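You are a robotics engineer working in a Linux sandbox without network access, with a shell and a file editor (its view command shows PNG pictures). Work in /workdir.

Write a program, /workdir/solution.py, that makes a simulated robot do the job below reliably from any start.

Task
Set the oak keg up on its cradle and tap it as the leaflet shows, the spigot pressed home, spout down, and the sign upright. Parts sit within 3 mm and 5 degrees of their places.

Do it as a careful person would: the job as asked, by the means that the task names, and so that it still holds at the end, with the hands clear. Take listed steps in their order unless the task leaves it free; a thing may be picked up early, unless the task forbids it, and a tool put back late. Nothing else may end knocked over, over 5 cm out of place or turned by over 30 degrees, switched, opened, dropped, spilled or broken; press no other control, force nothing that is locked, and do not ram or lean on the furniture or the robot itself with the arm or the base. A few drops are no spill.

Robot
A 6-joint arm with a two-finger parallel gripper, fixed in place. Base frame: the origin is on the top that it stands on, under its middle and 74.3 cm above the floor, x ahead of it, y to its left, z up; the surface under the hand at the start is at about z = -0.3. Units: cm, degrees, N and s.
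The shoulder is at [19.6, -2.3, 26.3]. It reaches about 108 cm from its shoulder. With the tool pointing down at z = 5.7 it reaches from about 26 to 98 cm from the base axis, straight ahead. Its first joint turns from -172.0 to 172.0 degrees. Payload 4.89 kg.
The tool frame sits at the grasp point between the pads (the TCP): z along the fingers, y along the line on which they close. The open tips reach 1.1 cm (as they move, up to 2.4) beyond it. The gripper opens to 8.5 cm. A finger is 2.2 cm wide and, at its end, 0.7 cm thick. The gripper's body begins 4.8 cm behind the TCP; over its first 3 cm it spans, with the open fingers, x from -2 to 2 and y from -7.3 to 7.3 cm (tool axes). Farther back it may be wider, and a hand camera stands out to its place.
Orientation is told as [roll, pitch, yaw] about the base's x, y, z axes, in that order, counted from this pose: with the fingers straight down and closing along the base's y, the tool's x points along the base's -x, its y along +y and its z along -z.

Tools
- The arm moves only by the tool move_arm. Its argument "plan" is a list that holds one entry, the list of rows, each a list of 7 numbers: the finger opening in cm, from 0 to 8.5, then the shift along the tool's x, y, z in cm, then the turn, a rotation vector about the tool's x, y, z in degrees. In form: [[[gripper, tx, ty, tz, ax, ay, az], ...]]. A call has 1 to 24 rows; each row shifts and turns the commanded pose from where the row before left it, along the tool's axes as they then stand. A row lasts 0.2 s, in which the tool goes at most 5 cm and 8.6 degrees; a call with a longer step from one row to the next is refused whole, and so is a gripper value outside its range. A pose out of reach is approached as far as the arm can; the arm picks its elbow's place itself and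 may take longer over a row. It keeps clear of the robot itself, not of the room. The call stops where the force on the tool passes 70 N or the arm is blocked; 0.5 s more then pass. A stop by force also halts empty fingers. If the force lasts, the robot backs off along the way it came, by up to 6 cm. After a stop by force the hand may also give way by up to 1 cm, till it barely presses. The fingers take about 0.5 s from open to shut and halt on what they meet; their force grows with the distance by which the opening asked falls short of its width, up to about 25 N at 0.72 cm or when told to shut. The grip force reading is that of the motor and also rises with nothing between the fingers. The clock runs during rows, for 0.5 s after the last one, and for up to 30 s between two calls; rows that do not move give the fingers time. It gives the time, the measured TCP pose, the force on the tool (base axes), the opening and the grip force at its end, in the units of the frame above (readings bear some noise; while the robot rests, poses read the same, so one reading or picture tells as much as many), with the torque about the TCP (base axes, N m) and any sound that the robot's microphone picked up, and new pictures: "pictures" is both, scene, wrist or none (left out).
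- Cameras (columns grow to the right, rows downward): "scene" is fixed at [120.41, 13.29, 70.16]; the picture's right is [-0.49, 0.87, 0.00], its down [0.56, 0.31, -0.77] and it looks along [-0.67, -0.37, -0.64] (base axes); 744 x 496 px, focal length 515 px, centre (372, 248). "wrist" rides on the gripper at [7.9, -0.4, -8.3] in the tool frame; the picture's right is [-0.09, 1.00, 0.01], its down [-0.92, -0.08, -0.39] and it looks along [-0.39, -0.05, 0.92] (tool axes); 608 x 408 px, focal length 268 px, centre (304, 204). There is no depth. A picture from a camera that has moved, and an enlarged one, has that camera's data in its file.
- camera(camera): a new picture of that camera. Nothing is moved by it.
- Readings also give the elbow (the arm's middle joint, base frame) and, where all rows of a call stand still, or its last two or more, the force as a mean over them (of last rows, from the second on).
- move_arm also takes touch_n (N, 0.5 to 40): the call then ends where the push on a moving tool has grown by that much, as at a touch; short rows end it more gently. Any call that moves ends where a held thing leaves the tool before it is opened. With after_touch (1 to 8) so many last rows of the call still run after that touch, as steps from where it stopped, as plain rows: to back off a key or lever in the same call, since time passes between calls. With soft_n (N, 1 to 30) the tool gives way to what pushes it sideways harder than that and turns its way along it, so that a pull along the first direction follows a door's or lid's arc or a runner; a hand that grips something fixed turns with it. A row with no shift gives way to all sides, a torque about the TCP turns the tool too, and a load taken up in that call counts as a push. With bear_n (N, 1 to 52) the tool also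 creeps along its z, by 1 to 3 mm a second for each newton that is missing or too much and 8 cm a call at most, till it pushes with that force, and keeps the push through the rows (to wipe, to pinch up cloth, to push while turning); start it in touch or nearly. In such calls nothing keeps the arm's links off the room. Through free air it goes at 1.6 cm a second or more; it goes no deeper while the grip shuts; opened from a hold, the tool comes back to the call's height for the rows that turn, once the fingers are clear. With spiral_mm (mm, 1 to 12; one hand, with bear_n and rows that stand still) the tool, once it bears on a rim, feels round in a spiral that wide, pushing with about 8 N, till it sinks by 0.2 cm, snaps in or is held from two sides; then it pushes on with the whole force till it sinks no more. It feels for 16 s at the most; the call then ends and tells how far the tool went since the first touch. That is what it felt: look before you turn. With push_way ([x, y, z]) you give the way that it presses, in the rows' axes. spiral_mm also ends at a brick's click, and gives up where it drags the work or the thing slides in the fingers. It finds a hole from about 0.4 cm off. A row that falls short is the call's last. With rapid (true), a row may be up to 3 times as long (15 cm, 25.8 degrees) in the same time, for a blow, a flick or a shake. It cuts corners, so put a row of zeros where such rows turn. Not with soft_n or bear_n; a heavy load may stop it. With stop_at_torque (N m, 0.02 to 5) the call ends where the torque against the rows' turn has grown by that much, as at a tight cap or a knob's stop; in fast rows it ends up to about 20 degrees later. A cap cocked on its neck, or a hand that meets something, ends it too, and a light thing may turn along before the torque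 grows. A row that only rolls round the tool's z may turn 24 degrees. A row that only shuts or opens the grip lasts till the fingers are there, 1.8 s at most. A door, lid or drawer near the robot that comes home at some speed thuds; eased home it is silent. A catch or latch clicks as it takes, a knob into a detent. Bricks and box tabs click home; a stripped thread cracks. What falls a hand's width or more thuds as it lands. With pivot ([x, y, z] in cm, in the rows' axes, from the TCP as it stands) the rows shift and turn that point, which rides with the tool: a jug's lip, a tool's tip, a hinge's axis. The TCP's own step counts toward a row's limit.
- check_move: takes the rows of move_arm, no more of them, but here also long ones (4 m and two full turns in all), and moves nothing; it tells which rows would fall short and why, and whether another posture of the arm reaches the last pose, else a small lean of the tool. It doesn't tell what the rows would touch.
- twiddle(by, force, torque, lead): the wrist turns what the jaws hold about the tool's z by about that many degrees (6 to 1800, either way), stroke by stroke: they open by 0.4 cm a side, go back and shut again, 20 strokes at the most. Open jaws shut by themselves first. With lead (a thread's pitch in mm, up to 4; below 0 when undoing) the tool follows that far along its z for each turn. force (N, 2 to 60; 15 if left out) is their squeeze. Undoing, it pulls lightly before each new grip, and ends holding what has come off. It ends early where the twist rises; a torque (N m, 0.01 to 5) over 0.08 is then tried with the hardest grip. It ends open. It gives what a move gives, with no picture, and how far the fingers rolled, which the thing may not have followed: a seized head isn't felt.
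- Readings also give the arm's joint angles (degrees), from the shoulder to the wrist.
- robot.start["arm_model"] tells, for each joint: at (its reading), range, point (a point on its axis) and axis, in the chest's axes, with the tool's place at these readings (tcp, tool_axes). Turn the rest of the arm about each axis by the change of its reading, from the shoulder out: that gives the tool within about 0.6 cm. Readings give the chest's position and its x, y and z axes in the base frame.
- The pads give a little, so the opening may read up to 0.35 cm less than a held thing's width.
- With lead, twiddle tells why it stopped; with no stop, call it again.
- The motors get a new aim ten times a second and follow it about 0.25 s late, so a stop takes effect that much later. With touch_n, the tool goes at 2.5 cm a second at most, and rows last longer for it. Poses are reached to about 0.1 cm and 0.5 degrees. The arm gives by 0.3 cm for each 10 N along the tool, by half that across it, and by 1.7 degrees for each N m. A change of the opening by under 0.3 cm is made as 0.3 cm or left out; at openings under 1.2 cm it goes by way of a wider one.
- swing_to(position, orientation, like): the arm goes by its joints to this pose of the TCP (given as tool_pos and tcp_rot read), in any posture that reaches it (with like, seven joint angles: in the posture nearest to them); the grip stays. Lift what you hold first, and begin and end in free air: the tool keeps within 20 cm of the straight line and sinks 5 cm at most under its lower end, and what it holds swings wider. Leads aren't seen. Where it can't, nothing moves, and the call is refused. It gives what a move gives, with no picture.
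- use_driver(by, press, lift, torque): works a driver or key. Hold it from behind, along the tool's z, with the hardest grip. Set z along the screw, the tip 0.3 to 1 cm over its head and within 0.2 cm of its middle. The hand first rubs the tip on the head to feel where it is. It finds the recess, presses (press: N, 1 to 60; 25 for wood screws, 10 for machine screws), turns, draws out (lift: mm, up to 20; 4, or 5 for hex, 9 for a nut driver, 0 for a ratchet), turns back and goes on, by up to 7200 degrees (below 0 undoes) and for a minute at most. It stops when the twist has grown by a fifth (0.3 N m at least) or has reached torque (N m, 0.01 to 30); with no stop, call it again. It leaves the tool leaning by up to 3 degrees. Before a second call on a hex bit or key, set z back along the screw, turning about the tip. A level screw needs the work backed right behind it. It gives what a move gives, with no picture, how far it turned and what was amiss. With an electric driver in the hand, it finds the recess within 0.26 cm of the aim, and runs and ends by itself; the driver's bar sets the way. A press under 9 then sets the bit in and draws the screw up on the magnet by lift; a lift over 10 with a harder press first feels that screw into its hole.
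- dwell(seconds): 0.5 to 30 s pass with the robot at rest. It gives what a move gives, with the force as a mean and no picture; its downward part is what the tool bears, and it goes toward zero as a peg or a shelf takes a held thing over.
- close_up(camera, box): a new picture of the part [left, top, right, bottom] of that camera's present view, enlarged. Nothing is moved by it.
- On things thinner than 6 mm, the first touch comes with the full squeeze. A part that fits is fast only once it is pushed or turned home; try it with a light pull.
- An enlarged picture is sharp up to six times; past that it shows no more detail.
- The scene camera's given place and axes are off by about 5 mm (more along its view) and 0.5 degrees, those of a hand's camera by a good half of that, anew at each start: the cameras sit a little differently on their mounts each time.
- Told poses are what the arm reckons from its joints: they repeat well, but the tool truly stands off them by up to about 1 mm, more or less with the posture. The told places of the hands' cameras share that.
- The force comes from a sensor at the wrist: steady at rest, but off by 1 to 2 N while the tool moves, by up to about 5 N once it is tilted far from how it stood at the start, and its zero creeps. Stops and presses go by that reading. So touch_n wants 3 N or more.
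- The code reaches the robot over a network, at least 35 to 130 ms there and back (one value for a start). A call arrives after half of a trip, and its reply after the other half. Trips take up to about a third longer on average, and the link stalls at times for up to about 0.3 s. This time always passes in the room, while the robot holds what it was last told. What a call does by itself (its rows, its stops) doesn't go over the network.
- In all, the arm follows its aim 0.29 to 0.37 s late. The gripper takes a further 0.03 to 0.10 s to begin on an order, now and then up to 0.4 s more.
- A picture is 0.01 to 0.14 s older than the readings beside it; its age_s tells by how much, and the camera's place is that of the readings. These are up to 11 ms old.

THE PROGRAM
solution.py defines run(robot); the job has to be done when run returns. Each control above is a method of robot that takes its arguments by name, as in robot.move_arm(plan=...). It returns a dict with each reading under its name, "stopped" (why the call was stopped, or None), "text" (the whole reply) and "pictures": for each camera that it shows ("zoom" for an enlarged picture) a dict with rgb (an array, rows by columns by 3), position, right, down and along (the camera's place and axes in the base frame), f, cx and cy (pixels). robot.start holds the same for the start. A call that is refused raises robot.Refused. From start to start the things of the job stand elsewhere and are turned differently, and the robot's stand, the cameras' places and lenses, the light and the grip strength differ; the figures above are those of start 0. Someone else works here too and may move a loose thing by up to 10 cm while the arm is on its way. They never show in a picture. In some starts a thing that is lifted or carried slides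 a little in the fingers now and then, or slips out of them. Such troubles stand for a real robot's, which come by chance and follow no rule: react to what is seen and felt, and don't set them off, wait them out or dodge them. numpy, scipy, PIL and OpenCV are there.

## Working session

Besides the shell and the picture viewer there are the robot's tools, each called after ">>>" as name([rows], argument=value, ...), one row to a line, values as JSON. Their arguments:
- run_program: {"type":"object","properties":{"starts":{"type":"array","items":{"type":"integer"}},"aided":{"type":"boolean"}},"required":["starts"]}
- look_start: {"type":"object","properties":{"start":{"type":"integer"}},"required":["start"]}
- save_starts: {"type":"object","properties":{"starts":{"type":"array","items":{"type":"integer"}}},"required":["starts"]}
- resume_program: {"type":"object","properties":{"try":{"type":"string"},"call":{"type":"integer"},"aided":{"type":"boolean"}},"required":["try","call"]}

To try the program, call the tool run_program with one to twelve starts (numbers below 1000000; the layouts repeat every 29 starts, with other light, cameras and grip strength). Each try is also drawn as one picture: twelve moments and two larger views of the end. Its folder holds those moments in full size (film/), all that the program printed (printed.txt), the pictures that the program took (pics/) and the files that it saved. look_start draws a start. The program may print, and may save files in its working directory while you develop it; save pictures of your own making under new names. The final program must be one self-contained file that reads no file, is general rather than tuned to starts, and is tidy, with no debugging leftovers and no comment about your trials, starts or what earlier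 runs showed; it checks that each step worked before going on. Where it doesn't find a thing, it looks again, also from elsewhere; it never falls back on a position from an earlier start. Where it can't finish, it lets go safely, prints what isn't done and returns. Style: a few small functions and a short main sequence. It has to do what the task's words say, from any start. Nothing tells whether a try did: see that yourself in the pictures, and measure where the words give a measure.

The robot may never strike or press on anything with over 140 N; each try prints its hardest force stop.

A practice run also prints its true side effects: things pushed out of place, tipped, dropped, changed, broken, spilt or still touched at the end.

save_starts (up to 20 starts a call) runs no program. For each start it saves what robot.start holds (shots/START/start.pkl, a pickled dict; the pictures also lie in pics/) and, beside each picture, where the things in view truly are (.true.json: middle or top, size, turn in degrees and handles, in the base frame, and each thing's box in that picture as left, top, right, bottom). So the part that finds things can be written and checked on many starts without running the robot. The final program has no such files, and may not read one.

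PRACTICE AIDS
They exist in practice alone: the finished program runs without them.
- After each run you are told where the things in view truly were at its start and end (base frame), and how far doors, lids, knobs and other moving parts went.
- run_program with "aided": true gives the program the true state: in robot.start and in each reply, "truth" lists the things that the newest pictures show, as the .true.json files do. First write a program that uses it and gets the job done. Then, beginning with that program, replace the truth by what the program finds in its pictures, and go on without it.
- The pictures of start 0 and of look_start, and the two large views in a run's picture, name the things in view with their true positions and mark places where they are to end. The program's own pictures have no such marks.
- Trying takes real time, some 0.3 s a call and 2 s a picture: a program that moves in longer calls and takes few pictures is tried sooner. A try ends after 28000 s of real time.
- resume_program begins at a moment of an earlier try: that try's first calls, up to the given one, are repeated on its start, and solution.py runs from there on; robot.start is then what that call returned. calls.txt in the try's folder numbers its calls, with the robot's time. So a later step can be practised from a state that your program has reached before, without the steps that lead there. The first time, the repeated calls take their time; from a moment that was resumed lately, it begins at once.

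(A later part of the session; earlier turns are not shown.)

```bash
cd /workdir && cat src/40_vision.py
```

```text
# ---------------------------------------------------------------- pictures

DOUBTFUL, LIKELY, SURE = 0.45, 0.58, 0.76      # agreements of a model with the pictures


def read(image, pixels):
    """The image's values at an array of pixels."""
    pixels = (pixels - 0.5).astype(np.float32)
    return cv2.remap(image, pixels[..., 0], pixels[..., 1], cv2.INTER_LINEAR)


def squared_gradient(image, blur):
    """The colour gradient with its angle doubled, so that both signs of an edge count alike."""
    image = cv2.GaussianBlur(image, (0, 0), blur)
    gx, gy = (cv2.Scharr(image, -1, *order, scale=1 / 32) for order in ((1, 0), (0, 1)))
    total = np.ones((1, 3), np.float32)
    return np.dstack([cv2.transform(gx * gx - gy * gy, total), cv2.transform(2 * gx * gy, total)])


def doubled(normals):
    return np.stack([normals[..., 0] ** 2 - normals[..., 1] ** 2, 2 * normals[..., 0] * normals[..., 1]], -1)


def camera_pose(picture):
    axes = Rotation.from_matrix(np.c_[picture['right'], picture['down'], picture['along']])
    return shift(*picture['position']) @ turn(*axes.as_rotvec(degrees=True))


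class View:
    """A picture, its camera, and what of the robot stood in it."""

    def __init__(self, picture, mount, robot_shape):
        self.rgb = picture['rgb']
        self.focal, self.centre = picture['f'], np.array([picture['cx'], picture['cy']])
        self.size = np.array(self.rgb.shape[1::-1])
        self.told = camera_pose(picture)
        self.pose = self.told @ mount
        self.robot_shape = robot_shape
        self.doubt = 0.0            # how far aside all that it shows may be, against other views

    @property
    def tones(self):
        return 16 * np.sqrt(self.rgb.astype(np.float32) + 20)

    @cached_property
    def gradient(self):
        return squared_gradient(self.tones, 0.8)

    @cached_property
    def grain(self):
        return max(0.6, float(np.median(norm(self.gradient[::3, ::3], axis=2))) ** 0.5)

    def weights(self, screen):
        """How much each pixel tells about the bench: most straight down, nothing on the robot or on the screen."""
        free = np.zeros(self.size[::-1], np.uint8)
        free[2:-2, 2:-2] = 1
        for solid in self.robot_shape.solids + screen.solids:
            points = np.concatenate([share * solid + (1 - share) * solid[:48, None] for share in (0.2, 0.5)]).reshape(-1, 3)
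            ahead = np.r_[solid, points][apply(inv(self.pose), np.r_[solid, points])[:, 2] > 1]
            if len(ahead) > 4:
                cv2.fillConvexPoly(free, cv2.convexHull(self.project(ahead).astype(np.int32)), 0)
        edges = screen.edges[self.covers(self.project(screen.edges[:, :3])), None]
        cv2.polylines(free, self.project(edges[..., :3] + [[-0.5], [0.5]] * edges[..., 3:]).astype(np.int32), False, 0)
        rays = (grid(*map(np.arange, self.size)).swapaxes(0, 1) - self.centre) / self.focal
        steep = -(rays @ self.pose[2, :2] + self.pose[2, 2]) / np.sqrt(1 + (rays ** 2).sum(2))
        return (cv2.erode(free, np.ones((9, 9))) * np.maximum(steep - 0.35, 0) * 3).astype(np.float32)

    def project(self, points):
        points = (points - self.pose[:3, 3]) @ self.pose[:3, :3]
        return points[..., :2] / np.maximum(points[..., 2:], 0.01) * self.focal + self.centre

    def covers(self, pixels):
        return ((pixels > 4) & (pixels < self.size - 4)).all(-1)

    def sees(self, points, screen=Shape()):
        eye = self.pose[:3, 3]
        seen = self.covers(self.project(points))
        seen[seen] = ~self.robot_shape.hides(eye, points[seen], 0.06) & ~screen.hides(eye, points[seen], -0.02)
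        return seen

    def trace(self, edges, pose):
        """Pixels, normals and pixels per cm of the edge points of a shape at the pose."""
        points = apply(pose, edges[:, :3])
        pixels = self.project(points)
        along = self.project(apply(pose, edges[:, :3] + 0.01 * edges[:, 3:])) - pixels
        zoom = self.focal / ((points - self.pose[:3, 3]) @ self.pose[:3, 2])
        return pixels, along[:, ::-1] * [1, -1] / norm(along, axis=1, keepdims=True), zoom

    def nearest_edges(self, pixels, normals, reach):
        """How far along each normal the likeliest edge lies, and its strength in grains (0 for none)."""
        steps = np.arange(-int(reach.max()) - 2, int(reach.max()) + 3)
        gradient = read(self.gradient, pixels[:, None] + steps[:, None] * normals[:, None])
        strength = np.sqrt(np.maximum((gradient * doubled(normals)[:, None]).sum(2), 0)) / self.grain
        before, here, after, steps = strength[:, :-2], strength[:, 1:-1], strength[:, 2:], steps[1:-1]
        peak = (here >= before) & (here > after) & (here > 2.2) & (np.abs(steps) <= reach[:, None] + 0.5)
        best = np.arange(len(pixels)), (peak * here ** 0.6 * np.exp(-1.5 * (steps / reach[:, None]) ** 2)).argmax(1)
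        bend = np.minimum(before + after - 2 * here, -1e-6)[best]
        return steps[best[1]] + np.clip((before - after)[best] / (2 * bend), -1, 1), (peak * here)[best]


def visible_edges(shape, view, pose, screen):
    edges = shape.outline((inv(pose) @ view.pose)[:3, 3])
    return edges[view.sees(apply(pose, edges[:, :3]), screen)]


def agreement(shape, views, poses, screen):
    """The share of the shape's edges that the views show, each at its pose; hidden edges count a little."""
    found, count = 0, 10
    for view, pose in zip(views, poses):
        edges = shape.outline((inv(pose) @ view.pose)[:3, 3])
        seen = view.sees(apply(pose, edges[:, :3]), screen)
        count += np.where(seen, 1, 0.1).sum()
        if seen.any():
            pixels, normals, zoom = view.trace(edges[seen], pose)
            reach = np.maximum(0.06 * zoom, 1.0)
            distance, strength = view.nearest_edges(pixels, normals, reach)
            found += np.minimum(strength / 4, 1) @ (np.abs(distance) < reach)
    return found / count


def edge_equations(view, edges, poses, reach):
    """Per edge point: how far off its edge lies, how far that is trusted, how far off it may be,
    how it moves from the first of the poses to each of the others, and with the view's doubt."""
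    if not len(edges):
        return np.zeros((4 + len(poses), 0))
    pixels, normals, zoom = view.trace(edges, poses[0])
    distance, strength = view.nearest_edges(pixels, normals, np.maximum(reach * zoom, 1.5))
    trust = 0.15 * strength ** 2 / (strength ** 2 + 25) / (0.3 ** 2 + (0.01 * zoom) ** 2)
    moves = [((view.project(apply(pose, edges[:, :3])) - pixels) * normals).sum(1) for pose in poses[1:]]
    return np.array([distance, trust, np.maximum(0.5 * reach * zoom, 0.7), *moves, *normals.T * zoom * view.doubt])


def fit_pose(shape, views, guess, spread, reach=0.4, screen=Shape(), pivot=None):
    """The pose near the guess at which the shape's edges meet those in the views, and their agreement.

    spread tells how far the guess may be off along and about the pivot's axes; the screen hides edges.
    """
    if not views:
        return guess, 0.0
    pivot = shift(*apply(guess, shape.middle)) if pivot is None else pivot
    ways, rest = np.diag(spread)[np.flatnonzero(spread)].astype(float), inv(pivot) @ guess
    count, x = len(ways), np.zeros(len(ways) + 2 * len(views))

    def asides():
        return [shift(*view.pose[:3, :2] @ aside * view.doubt) for view, aside in zip(views, x[count:].reshape(-1, 2))]

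    for number, reach in enumerate(np.geomspace(reach, 0.06, 7)):
        poses = np.array([pivot @ nudge((x[:count] + step) @ ways) @ rest for step in 1e-3 * np.eye(count + 1, count, -1)])
        if number in (0, 3):
            seen = [visible_edges(shape, view, poses[0], screen) for view in views]
        equations = [edge_equations(view, edges, aside @ poses, reach) for view, edges, aside in zip(views, seen, asides())]
        distance, trust, limit, *moves = np.hstack(equations)[:-2]
        slopes, step = np.r_[1e3 * np.array(moves), block_diag(*[rows[-2:] for rows in equations])], 0 * x
        for _ in range(5):
            weighted = slopes * trust / (1 + ((step @ slopes - distance) / limit) ** 2) ** 2
            prior = 1 / (1 + (np.arange(len(x)) < count) * (x + step) ** 2 / 3)
            step = np.linalg.solve(weighted @ slopes.T + np.diag(prior), weighted @ distance - prior * x)
        x += step
        x[count:] = np.clip(x[count:], -3, 3)
    pose = pivot @ nudge(x[:count] @ ways) @ rest
    return pose, agreement(shape, views, [aside @ pose for aside in asides()], screen)


def refit(shape, views, guess, spread, screen, pivot=None):
    """Fit a shape near the guess; where that agrees badly, also from a little further off in all ways."""
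    pivot = shift(*apply(guess, shape.middle)) if pivot is None else pivot
    best = fit_pose(shape, views, guess, spread, 0.35, screen, pivot)
    if best[1] < SURE:
        wide = np.array(spread) * 4
        starts = [pivot @ nudge(side * way) @ inv(pivot) @ guess for way in np.diag(wide) for side in (-2, -1, 1, 2)]
        fits = [fit_pose(shape, views, start, wide, 0.45, screen, pivot) for start in [guess] + starts]
        other = max(fits, key=lambda fit: fit[1])
        best = other if other[1] > max(best[1] + 0.08, LIKELY) else best
    return best


class Relief:
    """The level and upright edges on which several views agree, at each height over a patch of the bench."""

    def __init__(self, views, frame, half_x, half_y, pitch, screen=Shape()):
        self.views, self.pitch, self.corner = views, pitch, frame @ shift(-half_x, -half_y)
        self.size = round(2 * half_x / pitch), round(2 * half_y / pitch)
        self.layers, self.sources = {}, []
        for view in views:
            zoom = pitch * view.focal / (inv(frame) @ view.pose)[2, 3]
            tones = cv2.GaussianBlur(view.tones, (0, 0), np.clip(0.35 * zoom, 0.1, 5))
            self.sources.append((view, np.dstack([tones, view.weights(screen) * np.float32(min(zoom, 2) / 1.5)])))

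    def layer(self, level):
        if level not in self.layers:
            self.layers[level] = self.compute_layer(level)
        return self.layers[level]

    def compute_layer(self, level):
        total = np.zeros((3, *self.size[::-1]), np.float32)
        count = np.full((2, *self.size[::-1]), 0.5, np.float32)
        for view, image in self.sources:
            plane = inv(view.pose) @ self.corner @ shift(z=level * self.pitch)
            lens = np.array([[view.focal, 0, view.centre[0] - 0.5], [0, view.focal, view.centre[1] - 0.5], [0, 0, 1]])
            image = cv2.warpPerspective(image, lens @ plane[:3, [0, 1, 3]] * [self.pitch, self.pitch, 1], self.size,
                                        flags=cv2.INTER_LINEAR | cv2.WARP_INVERSE_MAP)
            left, top, width, height = cv2.boundingRect((image[..., 3] > 0).astype(np.uint8))
            if width and height:
                rows, columns = slice(top, top + height), slice(left, left + width)
                weight = image[rows, columns, 3]
                a, b = cv2.split(squared_gradient(image[rows, columns, :3], 0.9))
                gain = weight / (cv2.magnitude(a, b) + 10)
                eye = (inv(plane)[:3, 3] / self.pitch).astype(np.float32)
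                y, x = (np.float32(axis) - at for axis, at in zip(np.ogrid[rows, columns], eye[1::-1]))
                aslant = 1 / (x * x + y * y + 0.1 * eye[2] ** 2)
                total[:, rows, columns] += gain * [a, b, aslant * (a * (y * y - x * x) - 2 * b * x * y)]
                count[:, rows, columns] += weight, weight * aslant * (x * x + y * y)
        return total / count[[0, 0, 1]]

    def match(self, edges):
        """How well edge points suit the layers, for every shift of them."""
        total = np.zeros(self.size[::-1], np.float32)
        height, width = total.shape
        places = (edges[:, :3] / self.pitch).round().astype(int)
        for (x, y, level), weights in zip(places, np.c_[-doubled(edges[:, 3:5]), edges[:, 5] ** 8]):
            part = total[max(-y, 0):height - max(y, 0), max(-x, 0):width - max(x, 0)]
            for image, weight in zip(self.layer(level), weights):
                if abs(weight) > 0.1 and abs(x) < width and abs(y) < height:
                    cv2.scaleAdd(image[max(y, 0):height + min(y, 0), max(x, 0):width + min(x, 0)], weight, part, part)
        return total / len(edges)

    def footprint(self, shape):
        mask = np.zeros(self.size[::-1], np.uint8)
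        for solid in shape.moved(inv(self.corner), 1 / self.pitch).solids:
            cv2.fillConvexPoly(mask, cv2.convexHull(solid[:, :2].round().astype(np.int32)), 1)
        return mask > 0

    def candidates(self, shape, rest, yaws, count, where=True):
        """The likeliest poses, with scores, of a shape that lies as rest tells, shifted and turned on the patch."""
        lying = shape.moved(rest)
        sky = lying.middle + [0, 0, 1000]
        edges = lying.outline(sky)
        edges = edges[~lying.hides(sky, edges[:, :3] + [0, 0, 0.9], 0.05)]
        edges = np.r_[edges, lying.edges[(np.abs(lying.edges[:, 5]) > 0.95) & (lying.edges[:, 2] > 1.5)]]
        edges = edges[::len(edges) // 100 + 1]
        best = np.full(self.size[::-1], -1, np.float32)
        best_yaw = np.zeros_like(best)
        for yaw in yaws:
            score = self.match(Shape(edges=edges).moved(turn(z=yaw)).edges)
            length = (turn(z=yaw)[1::-1, 0] * (np.ptp(edges[:, 0]) + 0.5) / self.pitch).round().astype(int)
            runs_on = np.minimum(np.roll(score, length, (0, 1)), np.roll(score, -length, (0, 1)))
            score -= 0.8 * np.maximum(runs_on, 0)       # a long line is no part
            best_yaw[score > best] = yaw
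            best = np.maximum(best, score)
        peaks = np.argwhere((best == maximum_filter(best * where, 7)) & (best > 0.1))
        peaks = sorted(map(tuple, peaks), key=lambda peak: -best[peak])[:count]
        return [(best[y, x], self.corner @ shift(x * self.pitch, y * self.pitch) @ turn(z=best_yaw[y, x]) @ rest)
                for y, x in peaks]


def suitability(shape, volume, pitch, turns, middles):
    """How well the shape's outline from above suits a stack of layers, for many attitudes and places of its middle."""
    axes = np.float32(turns.as_matrix())
    edges = shape.outlines[(axes[:, 2] @ SIDES.T).argmax(1)]
    edges = (edges.reshape(len(axes), -1, 3) @ axes.swapaxes(1, 2)).reshape(edges.shape)
    points = edges[..., :3] + np.float32(middles[:, None])
    cells = np.ravel_multi_index((points / pitch + 0.5).astype(np.int32).T, volume.shape[:3], mode='clip').T
    shown = volume.reshape(-1, 3)[cells]
    suits = shown[..., 2] * edges[..., 5] ** 8 - (shown[..., :2] * doubled(edges[..., 3:5])).sum(2)
    return suits.mean(1) + np.minimum(points[..., 2].min(1), 0)


def fittest(scores, middles, count):
    """The numbers of the best candidates; each further one at the same spot counts less."""
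    order = np.argsort(-scores)[:2000]
    crowd = np.tril(distance_matrix(middles[order], middles[order]) < 2).sum(1)
    return order[np.argsort(0.08 * np.log(crowd) - scores[order])[:count]]


def tumbled(shape, relief):
    """The likeliest poses, with scores, of a shape that may lie any way: random ones, bred to suit the relief."""
    levels = range(int((6 + shape.radius) / relief.pitch))
    volume = np.array([relief.layer(level) for level in levels]).transpose(3, 2, 0, 1).copy()
    random, count, brood = np.random.default_rng(0), 40000, 30
    strength = norm(volume[..., :2], axis=3).astype(float) ** 6 + 1e-9
    cells = np.unravel_index(random.choice(strength.size, count, p=strength.ravel() / strength.sum()), strength.shape)
    turns = Rotation.random(count, random_state=0)
    middles = np.transpose(cells) * relief.pitch - turns.apply(random.choice(shape.skin, count) - shape.middle)
    scores, best = suitability(shape, volume, relief.pitch, turns, middles), np.arange(count)
    levers = np.sqrt((1 - np.eye(3)) @ np.ptp(shape.corners, axis=0) ** 2) / 2
    for keep in np.geomspace(400, 60, 30).astype(int):
        parents = np.repeat(best[fittest(scores[best], middles[best], keep)], brood)
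        steps = random.normal(size=(keep * brood, 6)) * random.integers(2, size=(keep * brood, 6))
        steps *= np.tile(np.geomspace(0.02, 0.3 * shape.radius, brood) - 0.02, keep)[:, None]
        middles = middles[parents] + turns[parents].apply(steps[:, :3])
        turns = turns[parents] * Rotation.from_rotvec(steps[:, 3:] / levers)
        scores = suitability(shape, volume, relief.pitch, turns, middles)
        best = scores.reshape(keep, brood).argmax(1) + brood * np.arange(keep)
    return [(scores[i], relief.corner @ shift(*middles[i]) @ turn(*turns[i].as_rotvec(degrees=True)) @ shift(*-shape.middle))
            for i in best]
```

```bash
cd /workdir && cat src/75_planning.py src/90_main.py
```

```text
# ---------------------------------------------------------------- choosing grips

@dataclass(eq=False)
class Hold:
    """A thing's pose in the tool frame, by one of its grips."""
    pose: np.ndarray
    grip: Grip
    cost: float


@dataclass
class Stance:
    """How the hand stands at a thing, where it waits open before or after, and where it holds the thing clear."""
    tool: np.ndarray
    posture: int
    opening: float
    away: np.ndarray
    hover: np.ndarray
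    cost: float


@lru_cache(maxsize=None)
def holds(thing):
    """All ways to hold a thing, the best first: in the middle of the pads, by their ends, or by their corners."""
    found = []
    for grip, lean, flip in itertools.product(thing.grips, range(-170, 181, 10), (0, 180) if thing.repeat == 360 else (0,)):
        facing = grip.frame @ turn(z=flip) @ DOWN @ turn(y=lean)
        slant = min(180 - tilt(facing), 70)
        end_on = max(30 - angle(facing[:3, :3] @ HAND_CAMERA, UP), 0)       # the camera should see the thing's foot
        for aside, depth, cost in [(0, grip.depth, 0), (0, 0.35, 20), (0, 0.15, 45), (-0.7, 0.38, 35), (0.7, 0.38, 35),
                                   (-0.9, 0.1, 70), (0.9, 0.1, 70)]:
            tool = facing @ shift(aside, 0, depth - tip_reach(grip.width))
            found.append(Hold(inv(tool), grip, grip.cost + cost + 0.3 * slant + 0.01 * slant ** 2 + 2 * end_on))
    return sorted(found, key=lambda hold: hold.cost)


@lru_cache(maxsize=None)
def only_pads_touch(thing, hold):
    hand, skin = hand_shape(round(hold.grip.width + 0.25, 1)), apply(hold.pose, thing.shape.skin)
    return hand.gap(skin, 1) > 0.05 and hand.gap(skin * [1, 0, 1] - [0, 0, 0.5], 1) > 0.05


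def strain(tool, posture):
    """What it costs to be near the joints' limits; infinite beyond them."""
    free = leeway(joints_for(tool, posture))
    return 2 * np.maximum(15 - free, 0).sum() + 60 * (posture < 0) if free.min() > 0 else np.inf


def stance(tool, posture, width, place, obstacles, least):
    """The stance for a tool pose at a place, or None where there is no room."""
    def room(pose, opening, most=3.0):
        return clearance(joints_for(pose, posture), opening, obstacles, most=most) if strain(pose, posture) < np.inf else -1

    shut = room(tool, width, 0.7)
    outs = [aside * np.cross(UP, place.way) - (place.entry + HOVER) * place.way for aside in (0, 4, -4) if shut > least]
    hover = next((shift(*out) @ tool for out in outs if room(shift(*out) @ tool, width, 0.7) > least), None)
    for spare in (2.0, 1.2, 0.7) if hover is not None else ():
        opening = min(width + spare, 8.5)
        there = min(shut, room(tool, opening, 0.7))
        for back in (-tool[:3, 2], UP, 0.6 * (UP - tool[:3, 2])) if there > least else ():
            away = shift(*5 * back) @ tool
            if all(room(pose, opening, 0.7) > min(there, 0.6) - 0.05 for pose in straight(tool, away, 1.3)):
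                cost = strain(tool, posture) + 10 * (2 - spare) + 20 * (0.7 - there) + 5 * (3 - room(away, opening))
                return Stance(tool, posture, opening, away, hover, cost)
    return None


def stance_at(bench, thing, place, hold, width, obstacles, least=0.07):
    """The best stance for a thing that is held so at a place, or None."""
    tools = thing.likenesses(place.goal) @ inv(hold)
    lowest = (tools[:, 2, :3] @ hand_shape(round(width, 1)).corners.T).min(1) + tools[:, 2, 3] - bench.level
    postures = (1, -1) if norm(place.goal[:2, 3] - SHOULDER[:2]) < 40 else (1,)
    options = itertools.product(tools[(tools[:, 2, 2] < 0.1) & (lowest > least)], postures)
    best = None
    for tool, posture in sorted(options, key=lambda option: strain(*option)):
        if strain(tool, posture) + 3 < (best.cost if best else np.inf) and not bench.bars(tool):
            found = stance(tool, posture, width, place, obstacles, least)
            best = found if found and (not best or found.cost < best.cost) else best
    return best


def righting(thing):
    """The moves that roll a fallen keg upright on the bench; the fingers cannot hold it out sideways."""
    if thing.name != 'keg' or tilt(thing.pose) < 7:
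        return []
    spot = shift(*thing.middle[:2], thing.body.corners[:, 2].min())
    axis = slanted(heading(thing.pose[:3, 2]) - 90, 90)
    return [spot @ thing.resting(turn(*axis * by) @ scaled(thing.pose, 0)) @ inv(thing.pose)
            for by in np.linspace(0, tilt(thing.pose), 24)]


def stops(bench, thing):
    """Places to put a thing down meanwhile: in its holder, or any way up on the roomiest spot near by."""
    others = bench.bodies(thing) + block((-11, 11), (-22, 10), (0, 15)).moved(bench.top)

    def merit(spot):
        reach = norm(spot[:2] - SHOULDER[:2])
        room = others.gap(spot + np.outer([0.2, 6, 12], UP), 16)
        return room - 0.06 * norm(spot - thing.middle) - 0.5 * max(abs(reach - 60) - 12, 0)

    spots = grid(np.arange(-48, 49, 3), np.arange(-18, 19, 3), [0]).reshape(-1, 3)
    spot = bench.top @ shift(*max(spots, key=lambda spot: merit(apply(bench.top, spot))))
    holder = [] if thing.home is None else [bench.spot(thing.home, 1.6, 6)]
    return holder + [bench.spot(spot @ turn(z=yaw) @ rest) for rest in thing.rests[not KINDS[thing.name].stands:]
                     for yaw in range(0, (thing.repeat or 1) if abs(rest[2, 2]) > 0.99 else 360, 90)]


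class Planner:
    """Chooses how to take one thing from where it lies to a place."""

    def __init__(self, bench, thing):
        self.bench, self.thing, self.stances = bench, thing, {}
        self.obstacles = bench.obstacles(thing, *bench.riders(thing))
        self.riders = sum((rider.body for rider in bench.riders(thing)), Shape())
        self.here, self.righting = bench.spot(thing.pose, 1), righting(thing)[::-3]

    def stance(self, place, hold):
        if (id(place), hold) not in self.stances:
            obstacles = self.obstacles + self.riders if place is self.here else self.obstacles
            found = stance_at(self.bench, self.thing, place, hold.pose, hold.grip.width, obstacles)
            far = place is self.here and norm(self.thing.middle[:2] - SHOULDER[:2]) > 85
            self.stances[id(place), hold] = found or far and self.twisted_stance(hold)
        return self.stances[id(place), hold]

    def twisted_stance(self, hold):
        """A stance at a thing that cannot be reached squarely: the closing fingers turn it on the bench."""
        thing = self.thing
        pivot = shift(*(thing.pose @ hold.grip.frame)[:3, 3])
        for twist in 15, -15, 25, -25, 35, -35:
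            place = self.bench.spot(pivot @ turn(z=twist) @ inv(pivot) @ thing.pose, 1)
            found = stance_at(self.bench, thing, place, hold.pose, min(hold.grip.width + 4, 8), self.obstacles + thing.body)
            if found and self.bench.bodies(thing).gap(apply(place.goal, thing.shape.skin), 1) > 0.5:
                found.cost += 20 + 2 * abs(twist)
                return found
        return None

    def suits(self, hold, *places):
        places = sorted(places, key=lambda place: abs(place.goal[2, 2]))        # lying things leave the fewest choices
        if not only_pads_touch(self.thing, hold) or not all(self.stance(place, hold) for place in places):
            return False
        takes = [self.stance(place, hold) for place in places if place is self.here]
        return all(clearance(joints_for(roll @ take.tool, take.posture), hold.grip.width, self.obstacles) > 0
                   for take in takes for roll in self.righting)

    def shared_hold(self, a, b):
        """The best hold that suits both places, or None."""
        best, least = None, np.inf
        for hold in holds(self.thing):
            if hold.cost + 10 < least and self.suits(hold, a, b):
                cost = hold.cost + self.stance(a, hold).cost + self.stance(b, hold).cost
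                best, least = (hold, cost) if cost < least else (best, least)
        return best

    def next_move(self, places):
        """The hold, the stance to take it, and one of the places or else a stop on the way there; or None."""
        meanwhile = stops(self.bench, self.thing)
        for _ in range(4) if self.shared_hold(self.here, self.here) else ():
            for place in places:
                hold = self.shared_hold(self.here, place)
                if hold:
                    return hold, self.stance(self.here, hold), place
            places = [stop for stop in meanwhile if any(self.shared_hold(place, stop) for place in places)]
        return None


# ---------------------------------------------------------------- the job

# The leaflet's steps: part, what it goes on, its seat there, how far it enters, the push, the way in.
STEPS = [('rail', 'board', shift(-RAIL_X, 0, -SLOT_DEPTH) @ turn(z=90), SLOT_DEPTH, 10),
         ('rail', 'board', shift(RAIL_X, 0, -SLOT_DEPTH) @ turn(z=90), SLOT_DEPTH, 10),
         ('saddle', 'board', shift(0, SADDLE_Y, SADDLE_Z), 1.4, 10),
         ('saddle', 'board', shift(0, -SADDLE_Y, SADDLE_Z), 1.4, 10),
         ('dish', 'board', shift(0, TAP_Y, -SLOT_DEPTH), SLOT_DEPTH, 8),
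         ('keg', 'board', shift(z=KEG_Z), 1.5, 0),
         ('spigot', 'keg', shift(0, HEAD_Y - 3.95, TAP_Z), 1.9, 15, (0, 1, 0), TAP_HOLE),
         ('handle', 'spigot', shift(z=1.2 - 1.77), 1.8, 1.3),
         ('bung', 'keg', shift(z=NECK_TOP - 1), 1.0, 30),
         ('peg', 'bung', shift(z=1.0), 1.6, 25),
         ('sign', 'board', shift(*SIGN_AT, -SLOT_DEPTH), SLOT_DEPTH, 8)]


def assign_places(bench):
    """The parts in the leaflet's order, each with its place."""
    parts = []
    for name, base, seat, entry, *how in STEPS:
        parts.append(next(thing for thing in bench.named(name) if thing not in parts))
        parts[-1].place = Place(bench.named(base)[0], scaled(seat, bench.scale), entry * bench.scale, *how)
    return parts


def sits(part, strictly=False):
    if not part.known:
        return False
    middle, corner, turned = part.place.miss(part)
    return corner < 0.28 and turned < 4 if strictly else middle < 0.3 and turned < 5


def recover(bench):
    """Put down what is still in the hand, and find what is lost."""
    free_hand(bench)
    for thing in bench.things:
        thing.sought = not thing.known and (thing.sought or not find_again(bench, thing, thing.rests, searches=2))


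def advance(bench, part):
    """Bring a part nearer to being fitted, or move a thing that is in its way."""
    place = part.place
    if not part.known and not find_again(bench, part, part.rests):
        raise GiveUp(f'the {part.name} was not found')
    part.sought = False
    if place.push > TIGHT and place.miss(part)[0] < place.entry - 0.15:
        return press_home(bench, part)
    others = [thing for thing in bench.loose() if thing is not part]
    near = [thing for thing in others if thing.body.gap(np.array([part.middle, place.goal[:3, 3]]), 9) < 9]
    for thing in [thing for thing in others if bench.over_board(thing) and not thing.tries] + [part] + near:
        if move(bench, thing, [place] if thing is part else stops(bench, thing)):
            return None
    raise GiveUp(f'no grip takes the {part.name} to its place')


def assemble(bench, parts):
    """Work at the first part that does not sit in its place, till all do."""
    for _ in range(50):
        try:
            recover(bench)
            for part in parts:
                part.fitted = sits(part, part.tries < 3 and (not part.fitted or part.name == 'keg'))
            part = next((part for part in parts if not part.fitted), None)
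            if part is None:
                return
            part.tries += 1
            if part.tries > 12:
                raise GiveUp(f'the {part.name} could not be fitted')
            advance(bench, part)
        except Trouble as trouble:
            print(trouble)


def review(bench):
    """Look once more at all that lies open to view; the cradle is as right as the keg on it."""
    keg, dish, spigot, handle, bung, peg = (bench.named(name)[0] for name in 'keg dish spigot handle bung peg'.split())
    inspect(bench, keg, [bung, peg])
    inspect(bench, handle, [spigot, dish])


def insist(step, bench):
    """Repeat a step, a few times at most, till it meets no trouble."""
    for _ in range(3):
        try:
            return step(bench)
        except Trouble as trouble:
            print(trouble)
    raise GiveUp('the trouble does not end')


def run(robot):
    bench = Bench(robot)
    try:
        insist(survey, bench)
        parts = assign_places(bench)
        assemble(bench, parts)
        insist(review, bench)
        assemble(bench, parts)
    except (GiveUp, robot.Refused) as reason:
        print(reason)
    free_hand(bench)
    with suppress(Trouble):
        bench.keep_above(TALLEST)
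    for part in bench.things: part.place and part.known and print('DBG final', part.name, np.round(part.place.miss(part), 2), part.known)
    undone = Counter(step[0] for step in STEPS) - Counter(thing.name for thing in bench.things if thing.fitted)
    print('Not fitted: ' + ', '.join(undone.elements()) if undone else 'The keg is set up and tapped.')
```

```bash
cd /workdir && cat src/80_handling.py; cat dev/st.py; cat dev/surv.py; cat dev/tail_rec.py
```

```text
# ---------------------------------------------------------------- handling things

def notice_moved(bench, view, thing):
    """Mark the loose things round a thing that the view should show and doesn't."""
    for other in bench.loose():
        screen = bench.bodies(other)
        if 0 < norm(other.middle - thing.middle) < 22 and view.sees(other.body.corners, screen).mean() > 0.7:
            other.known = fit_pose(other.shape, [view], other.pose, RESTING, 0.3, screen)[1] > 0.3 / max(thing.tries, 1) ** 0.5
            print('DBG   neighbour', other.name, round(fit_pose(other.shape, [view], other.pose, RESTING, 0.3, screen)[1], 2))
            if not other.known:
                raise Trouble(f'the {other.name} is not where it was')


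def grasp(bench, thing, hold, take):
    """Shut the fingers on a thing, after a last look at it from close by."""
    arm, planned = bench.arm, thing.pose
    arm.opening = take.opening
    if not bench.approach(take.posture, take.away, take.tool, take.hover):
        raise Trouble(f'there is no way to the {thing.name}')
    notice_moved(bench, arm.look(), thing)
    pose, agreed = refit(thing.shape, [arm.look(thing.body.corners)], planned, UNMOVED, bench.bodies(thing))
    print('DBG before', thing.name, offset(planned, pose).round(2), round(agreed, 2), 'lean', round(180 - tilt(take.tool)), 'cost', round(hold.cost), round(take.cost))
    if agreed < DOUBTFUL or norm(apply(pose - planned, thing.shape.corners), axis=1).max() > 0.5:
        thing.pose, thing.known = pose if agreed > SURE else planned, False
        raise Trouble(f'the {thing.name} is not where it was')
    tool = pose @ inv(planned) @ take.tool
    touched = arm.slide_to(tool, 0.5, touch_n=5)
    if not touched or norm((tool - arm.tool)[:3, 3]) < 0.25:
        arm.set_opening(0)
    print('DBG grip', arm.width, round(hold.grip.width, 2), arm.force, touched)
    if abs(arm.width - hold.grip.width) > 0.35:
        arm.set_opening(take.opening)
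        arm.slide_to(take.away, 1.5)
        thing.known = False
        raise Trouble(f'the fingers did not get the {thing.name}')
    held = inv(arm.tool) @ tool @ hold.pose
    bench.held, bench.hold, bench.held_width = thing, shift(y=-(held @ hold.grip.frame)[1, 3]) @ held, arm.width


def measure_hold(bench, view):
    """Correct how the thing sits in the hand, by the hand camera's view and one from the scene camera;
    tell whether they show it there."""
    thing, tool, screen = bench.held, bench.arm.tool, bench.bodies()
    guess, pads = tool @ bench.hold, tool @ shift(z=tip_reach(bench.arm.width) - 0.7)
    from_afar = bench.arm.look(apply(guess, thing.shape.corners), 'scene')
    from_afar.doubt = bench.scene_doubt
    near = fit_pose(thing.shape, [view, from_afar], guess, IN_HAND, 0.35, screen, pads)
    far = refit(thing.shape, [view, from_afar], guess, IN_HAND, screen, pads)
    before, *afters = (agreement(thing.shape, [view], [one], screen) for one in (guess, near[0], far[0]))
    (pose, both), after = max(zip((near, far), afters), key=lambda fit: fit[1])
    print('DBG hold', (offset(guess, pose)).round(2), round(before, 2), round(both, 2), round(after, 2))
    if (pose - guess)[2, 3] > 0.15 and after < before + 0.08:       # nothing slides upward by itself
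        return before > DOUBTFUL
    if max(both, after) > DOUBTFUL:
        bench.hold = inv(tool) @ pose
    return max(both, after) > DOUBTFUL


def let_down(bench):
    """Lower the held thing onto whatever is under it, let go and draw back."""
    arm = bench.arm
    arm.slide_to(shift(z=bench.level - arm.aim[2, 3]) @ arm.aim, 0.3, touch_n=4)
    arm.set_opening(arm.width + 1.5)
    bench.lose_held()
    arm.slide_to(arm.aim @ shift(z=-5), 0.5, touch_n=6)


def work_loose(bench):
    """Begin to lift a thing with a round shank, and twist it to and fro for as long as it sticks."""
    arm, pivot = bench.arm, shift(*bench.held.middle)
    zero = arm.feel()
    for _ in range(8):
        if all((zero - arm.feel(0.22 * UP))[2] < 7 for _ in range(2)):
            return
        print('DBG stuck', arm.force - zero)
        arm.follow([pivot @ turn(z=25 * np.sin(a)) @ inv(pivot) @ arm.aim for a in np.linspace(0, 2 * np.pi, 22)])
        bench.check_hold()


def lift(bench):
    arm, thing = bench.arm, bench.held
    if thing.name in ('handle', 'peg'):
        work_loose(bench)
    arm.follow([roll @ arm.aim for roll in righting(thing)])
    arm.slide_to(shift(z=1 + HOVER) @ arm.aim, 0.7)
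    bench.check_hold()
    if not measure_hold(bench, arm.look(apply(arm.tool @ bench.hold, thing.shape.corners))):
        let_down(bench)
        raise Trouble(f'the {thing.name} did not sit in the hand as it should')


def carry(bench, place):
    """Bring the held thing close to a place; return the stance there, or None where there is no way."""
    there = stance_at(bench, bench.held, place, bench.hold, bench.arm.width, bench.obstacles(), -0.1)
    return there if there and bench.approach(there.posture, there.hover, there.tool, there.away) else None


def line_up(bench, place, gap):
    """See the held thing and its place in one picture, and bring it to the gap before the place; return the goal."""
    arm, thing, base = bench.arm, bench.held, place.base
    view = arm.look(np.r_[apply(arm.tool @ bench.hold, thing.shape.corners), apply(place.goal, thing.shape.corners)])
    if not measure_hold(bench, view):
        raise Trouble(f'the {thing.name} does not sit in the hand as it should')
    screen = bench.bodies(base) + thing.shape.moved(arm.tool @ bench.hold)
    mark = place.mark.moved(scale=bench.scale) if place.mark else base.shape
    pose, agreed = fit_pose(mark, [view], base.pose, [0.06, 0.06, 0.05, 0.1, 0.1, 0.2], 0.2, screen)
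    print('DBG base', offset(base.pose, pose).round(2), round(agreed, 2))
    goal = thing.likeness(pose @ place.seat, arm.tool @ bench.hold)
    if clearance(joints_for(goal @ inv(bench.hold), np.sign(arm.joints[4])), arm.width, bench.obstacles()) < -0.25:
        raise Trouble(f'the {thing.name} has slid too far in the fingers')
    tool = shift(*-(place.entry + gap) * place.way) @ goal @ inv(bench.hold)
    if not arm.slide_to(tool, 0.5, touch_n=4) and gap < 0.5:
        arm.settle_at(tool)
    bench.check_hold()
    print('DBG over', offset(goal, arm.tool @ bench.hold).round(2), arm.force)
    return goal


def missing(bench, place, goal):
    """How far the held thing has yet to go in."""
    return (goal - bench.arm.tool @ bench.hold)[:3, 3] @ place.way


def lower_in(bench, place, goal, zero):
    """Lower the thing till it touches, and feel round for the opening if that is early; tell whether it is in."""
    arm = bench.arm
    for _ in range(2):
        if missing(bench, place, goal) > 0.12 and (zero - arm.force) @ place.way < 3:
            arm.slide_to(shift(*(missing(bench, place, goal) + 0.5) * place.way) @ arm.aim, 0.15, touch_n=4)
            print('DBG down', offset(goal, arm.tool @ bench.hold).round(2), arm.force)
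    if 0.3 < missing(bench, place, goal) < place.entry + 0.35 and place.push:
        arm.follow([arm.aim] * 2, bear_n=place.push, spiral_mm=3, push_way=(place.way @ arm.aim[:3, :3]).tolist())
        print('DBG spiral', offset(goal, arm.tool @ bench.hold).round(2), arm.force)
    return missing(bench, place, goal) < 0.35 or not place.entry


def feel_in(bench, place, goal, zero):
    """Enter in small steps till the thing snaps in or bears on its seat; tell whether it is in.
    On the rim it gives way to the sideward push, or else tries the other side."""
    arm, way = bench.arm, place.way
    rim = place.entry - 0.15 if place.push > TIGHT else 0.35
    dodge, jams, arm.heard = [], 0, ''
    for _ in range(35):
        force = arm.feel(*dodge, 0.2 * way) - zero
        bench.check_hold()
        against, left = -force @ way, missing(bench, place, goal)
        aside = force + against * way
        jammed = against > 1.3 and left > rim
        jams += jammed
        print('DBG step', offset(goal, arm.tool @ bench.hold).round(2)[:3], (force @ goal[:3, :3]).round(1), 'JAM' * int(jammed))
        if 'snap' in arm.heard or against > place.push and not jammed or left < (-1.0 if place.mark else -0.4):
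            return 'snap' in arm.heard or not place.mark
        if jams > 5:
            break
        to_goal = (goal - arm.tool @ bench.hold)[:3, 3] - left * way
        dodge = [-0.2 * way, 2 * to_goal if jams == 3 else 0.07 * aside / norm(aside)] if jammed else []
    return False


def draw_keg_home(bench, place):
    """The push on the spigot slides the keg along its cradle: draw it back by the spigot."""
    for _ in range(2):
        back = missing(bench, place, place.base.place.goal @ place.seat) - 0.05
        if back < -0.06:
            print('DBG pull', back)
            bench.arm.feel(back * place.way)


def insert(bench, place):
    """Set the held thing into its place, aiming anew where it does not go in."""
    arm, enter = bench.arm, lower_in if place.base is bench.board else feel_in
    for _ in range(3 if place.base is bench.board else 1):
        zero = arm.feel()
        line_up(bench, place, 0.7)
        clear = arm.aim
        entered = enter(bench, place, line_up(bench, place, 0.3), zero)
        bench.check_hold()
        if entered:
            return
        arm.slide_to(shift(*-1.5 * place.way) @ clear, 0.5)
    place.base.known = place.base is bench.board
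    raise Trouble(f'the {bench.held.name} did not go in')


def release(bench, there):
    """Ease the push, let go and draw back."""
    arm, thing = bench.arm, bench.held
    if norm(arm.force) > 7:
        arm.follow([arm.tool] * 2)
    for one in bench.riders(thing) + [thing]:
        one.pose = arm.tool @ bench.hold @ inv(thing.pose) @ one.pose
    bench.held = None
    arm.set_opening(there.opening)
    arm.slide_to(arm.aim @ inv(there.tool) @ there.away, 1.5)


def put(bench, places):
    """Carry the held thing to the first of the places that can be reached, set it in, and see how it sits."""
    thing, keg = bench.held, bench.named('keg')[0]
    for place in places:
        there = carry(bench, place)
        if there:
            insert(bench, place)
            if place.mark:
                draw_keg_home(bench, place)
            release(bench, there)
            inspect(bench, thing, bench.riders(thing) if place.base is bench.board else dict.fromkeys([keg, place.base]))
            print('DBG inspected', thing.name, offset(thing.likeness(place.goal, thing.pose), thing.pose).round(2))
            return
    raise Trouble(f'there is no way to put the {thing.name} there')


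def free_hand(bench):
    """Put what is still in the hand on a free spot, or else straight down."""
    if bench.held:
        with suppress(Trouble):
            put(bench, stops(bench, bench.held))
    if bench.held:
        let_down(bench)


def press_home(bench, thing):
    """Press a tight part that has stuck short of its seat with the shut fingers."""
    arm = bench.arm
    on_top = shift(z=thing.shape.corners[:, 2].max() + tip_reach(0)) @ DOWN
    there = stance_at(bench, thing, Place(thing, np.eye(4)), inv(on_top), 0, bench.obstacles(thing))
    arm.opening = 0
    if not there or not bench.travel(there.hover, there.posture):
        raise Trouble(f'there is no way to press the {thing.name}')
    arm.slide_to(there.tool, 0.3, touch_n=4)
    arm.follow([arm.aim] * 12, bear_n=48)
    arm.slide_to(there.away, 1.0)
    inspect(bench, thing, [thing.place.base])


def move(bench, thing, places):
    """Take a thing to one of the places or one stop nearer to them; tell whether there is a grip for that."""
    plan = Planner(bench, thing).next_move(places)
    if plan:
        hold, take, place = plan
        hold.cost += 15         # a further try will differ
        grasp(bench, thing, hold, take)
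        lift(bench)
        put(bench, [place])
    return bool(plan)


# helpers: load a state dump with the current sol classes
import pickle, sys, glob, numpy as np
sys.path.insert(0,'/workdir/dev')
import sol
from sol import *
from replay import *
np.set_printoptions(precision=2,suppress=True,linewidth=200)
class U(pickle.Unpickler):
    def find_class(s,m,n):
        if hasattr(sol,n) and not m.startswith(('numpy','builtins')): return getattr(sol,n)
        return super().find_class(m,n)
def state(pat):
    b=state0(pat); b.__dict__.setdefault('barred',[]); return b
def state0(pat):
    f=sorted(glob.glob('/workdir/runs/'+pat))[-1]; return U(open(f,'rb')).load()
def terms(joints,opening,obstacles,most=9):
    tool=tool_at(joints); points=apply(tool,hand_shape(round(opening,1)).skin); upper_arm,forearm,wrist=link_points(joints)
    apart=lambda a,b: norm(a[:,None]-b,axis=2).min()
    d=dict(lee=leeway(joints).min(),hand=obstacles.gap(points,most),arm=obstacles.gap(np.r_[forearm,wrist],most+5)-5,mount=MOUNTING.gap(upper_arm,most+6)-6,tr=TRUNK.gap(points,most),trw=TRUNK.gap(wrist,most+5)-5,uh=apart(upper_arm,points[::20])-8,uw=apart(upper_arm,wrist)-10,fh=apart(forearm,points[::20])-4.5)
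    return {k:round(float(v),2) for k,v in d.items() if v<2.5}
def views_of(b,calls,n0,n1,base=0):
    V=[]
    for n in range(base+1,n1+1):
        nm,kw,r=calls[n-base-1]
        if nm=='move_arm': b.arm.reading=r
        if n>=n0 and r['pictures'] and kw.get('camera')=='wrist': V.append(b.arm.view(list(decode(r)['pictures'].values())[0]))
    return V

def draw(view,shape,poses,screen=Shape(),half=None,size=400):
    c=view.project(apply(poses[0],shape.middle)); h=(half or shape.radius*1.3)*view.focal/norm(view.pose[:3,3]-apply(poses[0],shape.middle)); k=size/(2*h)
    im=cv2.warpAffine(view.rgb,np.array([[k,0,k*(h-c[0]+.5)-.5],[0,k,k*(h-c[1]+.5)-.5]]),(size,size),flags=cv2.INTER_CUBIC)
    for pose,col in zip(poses,[(0,255,255),(255,0,255),(255,255,0)]):
        for u in view.project(apply(pose,visible_edges(shape,view,pose,screen)[:,:3])): cv2.circle(im,tuple((((u-c+h)*k-.5)*16).astype(int).tolist()),12,col,-1,cv2.LINE_AA,4)
    return im
import pickle, glob, numpy as np, sol
from sol import *
class A: pass
def survey(s,more=False):
    f=sorted(glob.glob(f'/workdir/runs/*_start{s}/survey.pkl'))[-1]
    run=f.split('/')[-2]; scale,board,vs=pickle.load(open(f,'rb'))
    b=Bench.__new__(Bench); b.scale=scale; b.board=Thing('board',scale,board); b.things=[b.board]; b.held=None; b.surveyed=False
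    views=[]
    for rgb,f,c,p,sol_ in vs:
        v=View.__new__(View); v.rgb,v.focal,v.centre,v.pose=rgb,f,c,p; v.size=np.array(rgb.shape[1::-1]); v.robot_shape=Shape(sol_); views.append(v)
    if more:
        import replay
        st,calls=replay.load(run); P=[(replay.decode(q),n) for n,k,q in calls if n in('camera','close_up') and k['camera']=='wrist']
        pic=lambda q:list(q['pictures'].values())[0]
        mount=inv(camera_pose(pic(P[-1][0])))@views[-1].pose
        hand=views[-1].robot_shape.moved(inv(views[-1].pose))
        for q,n in P[:-len(views)]:
            if n=='close_up': v=View(pic(q),mount,None); v.robot_shape=hand.moved(v.pose); views.append(v)
    return b,views


# ---- dev recorder
import pickle as _pk, time as _tm, traceback as _tb, os as _os
_run = run
class _Rec:
    def __init__(s, robot):
        s._r = robot; s.start = robot.start; s.Refused = robot.Refused; s.n = 0
        if s.start['time_s'] > 0: s.start = dict(_pk.load(open('/workdir/shots/0/start.pkl', 'rb')), time_s=s.start['time_s'])
        s.f = open('rec.pkl', 'wb'); _pk.dump(robot.start, s.f); s.busy = 0
    def __getattr__(s, name):
        def call(**kw):
            t = _tm.time(); r = getattr(s._r, name)(**kw); s.n += 1; s.busy += _tm.time() - t
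            q = dict(r); q['pictures'] = {k: dict(p, rgb=cv2.imencode('.png', p['rgb'])[1]) for k, p in r.get('pictures', {}).items()}
            _pk.dump((name, kw, q), s.f)
            if r.get('stopped') and 'as much as was asked' not in r['stopped']: print(f'  STOP {r["stopped"]}')
            for k in r:
                if 'sound' in k or 'heard' in k: print(f'  SOUND {k}: {r[k]}')
            return r
        return call
_print = print
_rec = None
def print(*a):
    with open('log.txt', 'a') as f: _print(f'[{_rec.n if _rec else 0}]', *a, file=f)
    if not str(a[0]).startswith(('DBG', '  ')): _print(*a)
def run(robot):
    global _rec
    np.set_printoptions(precision=3, suppress=True, linewidth=200); cv2.setNumThreads(1)
    _rec = _Rec(robot); t = _tm.time()
    try: _run(_rec)
    except _Done: pass
    except Exception: print(_tb.format_exc(-3))
    print('real %.0f s, robot %.0f s, cpu %.0f' % (_tm.time() - t, _rec.busy, _tm.process_time())); _rec.f.close()

# ---- dev: state dumps and resume
import json as _js
_cfg = _js.load(open('/workdir/dev/cfg.json'))
def _dump(bench, tag):
    a = bench.arm; r = a.robot; a.robot = None
    import sys; sys.modules.setdefault(Bench.__module__, type(sys)('m')).__dict__.update({k: globals()[k] for k in ('Bench', 'Arm', 'Thing', 'Shape', 'View', 'Grip', 'Place')})
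    _pk.dump(bench, open(f'state_{_rec.n}_{tag}.pkl', 'wb')); a.robot = r
_survey, _advance = survey, advance
def survey(bench):
    if _rec.start['time_s'] > 0:
        import sys; sys.modules.setdefault(Bench.__module__, type(sys)('m')).__dict__.update({k: globals()[k] for k in ('Bench', 'Arm', 'Thing', 'Shape', 'View', 'Grip', 'Place')})
        bench.__dict__.update(_pk.load(open(_cfg['state'], 'rb')).__dict__); bench.arm.robot = _rec; bench.arm.heard = ''
        _rec.n = int(_cfg['state'].split('_')[-2])
        for t in bench.things:
            if t.name != 'leaflet': t.__dict__.update({k: v for k, v in Thing(t.name, bench.scale).__dict__.items() if k not in t.__dict__ or k in ('shape', 'grips', 'rests')})
    else:
        _survey(bench)
class _Done(BaseException): pass
def advance(bench, part):
    for t in bench.things: t.views = []
    _dump(bench, part.name)
    if part.name == _cfg.get('stop') or _rec.n > _cfg.get('most', 900): raise _Done()
    print('DBG ====', part.name, part.known and np.round(part.place.miss(part), 2))
    _advance(bench, part)
if _cfg.get('patch'): exec(open(_cfg['patch']).read())
```

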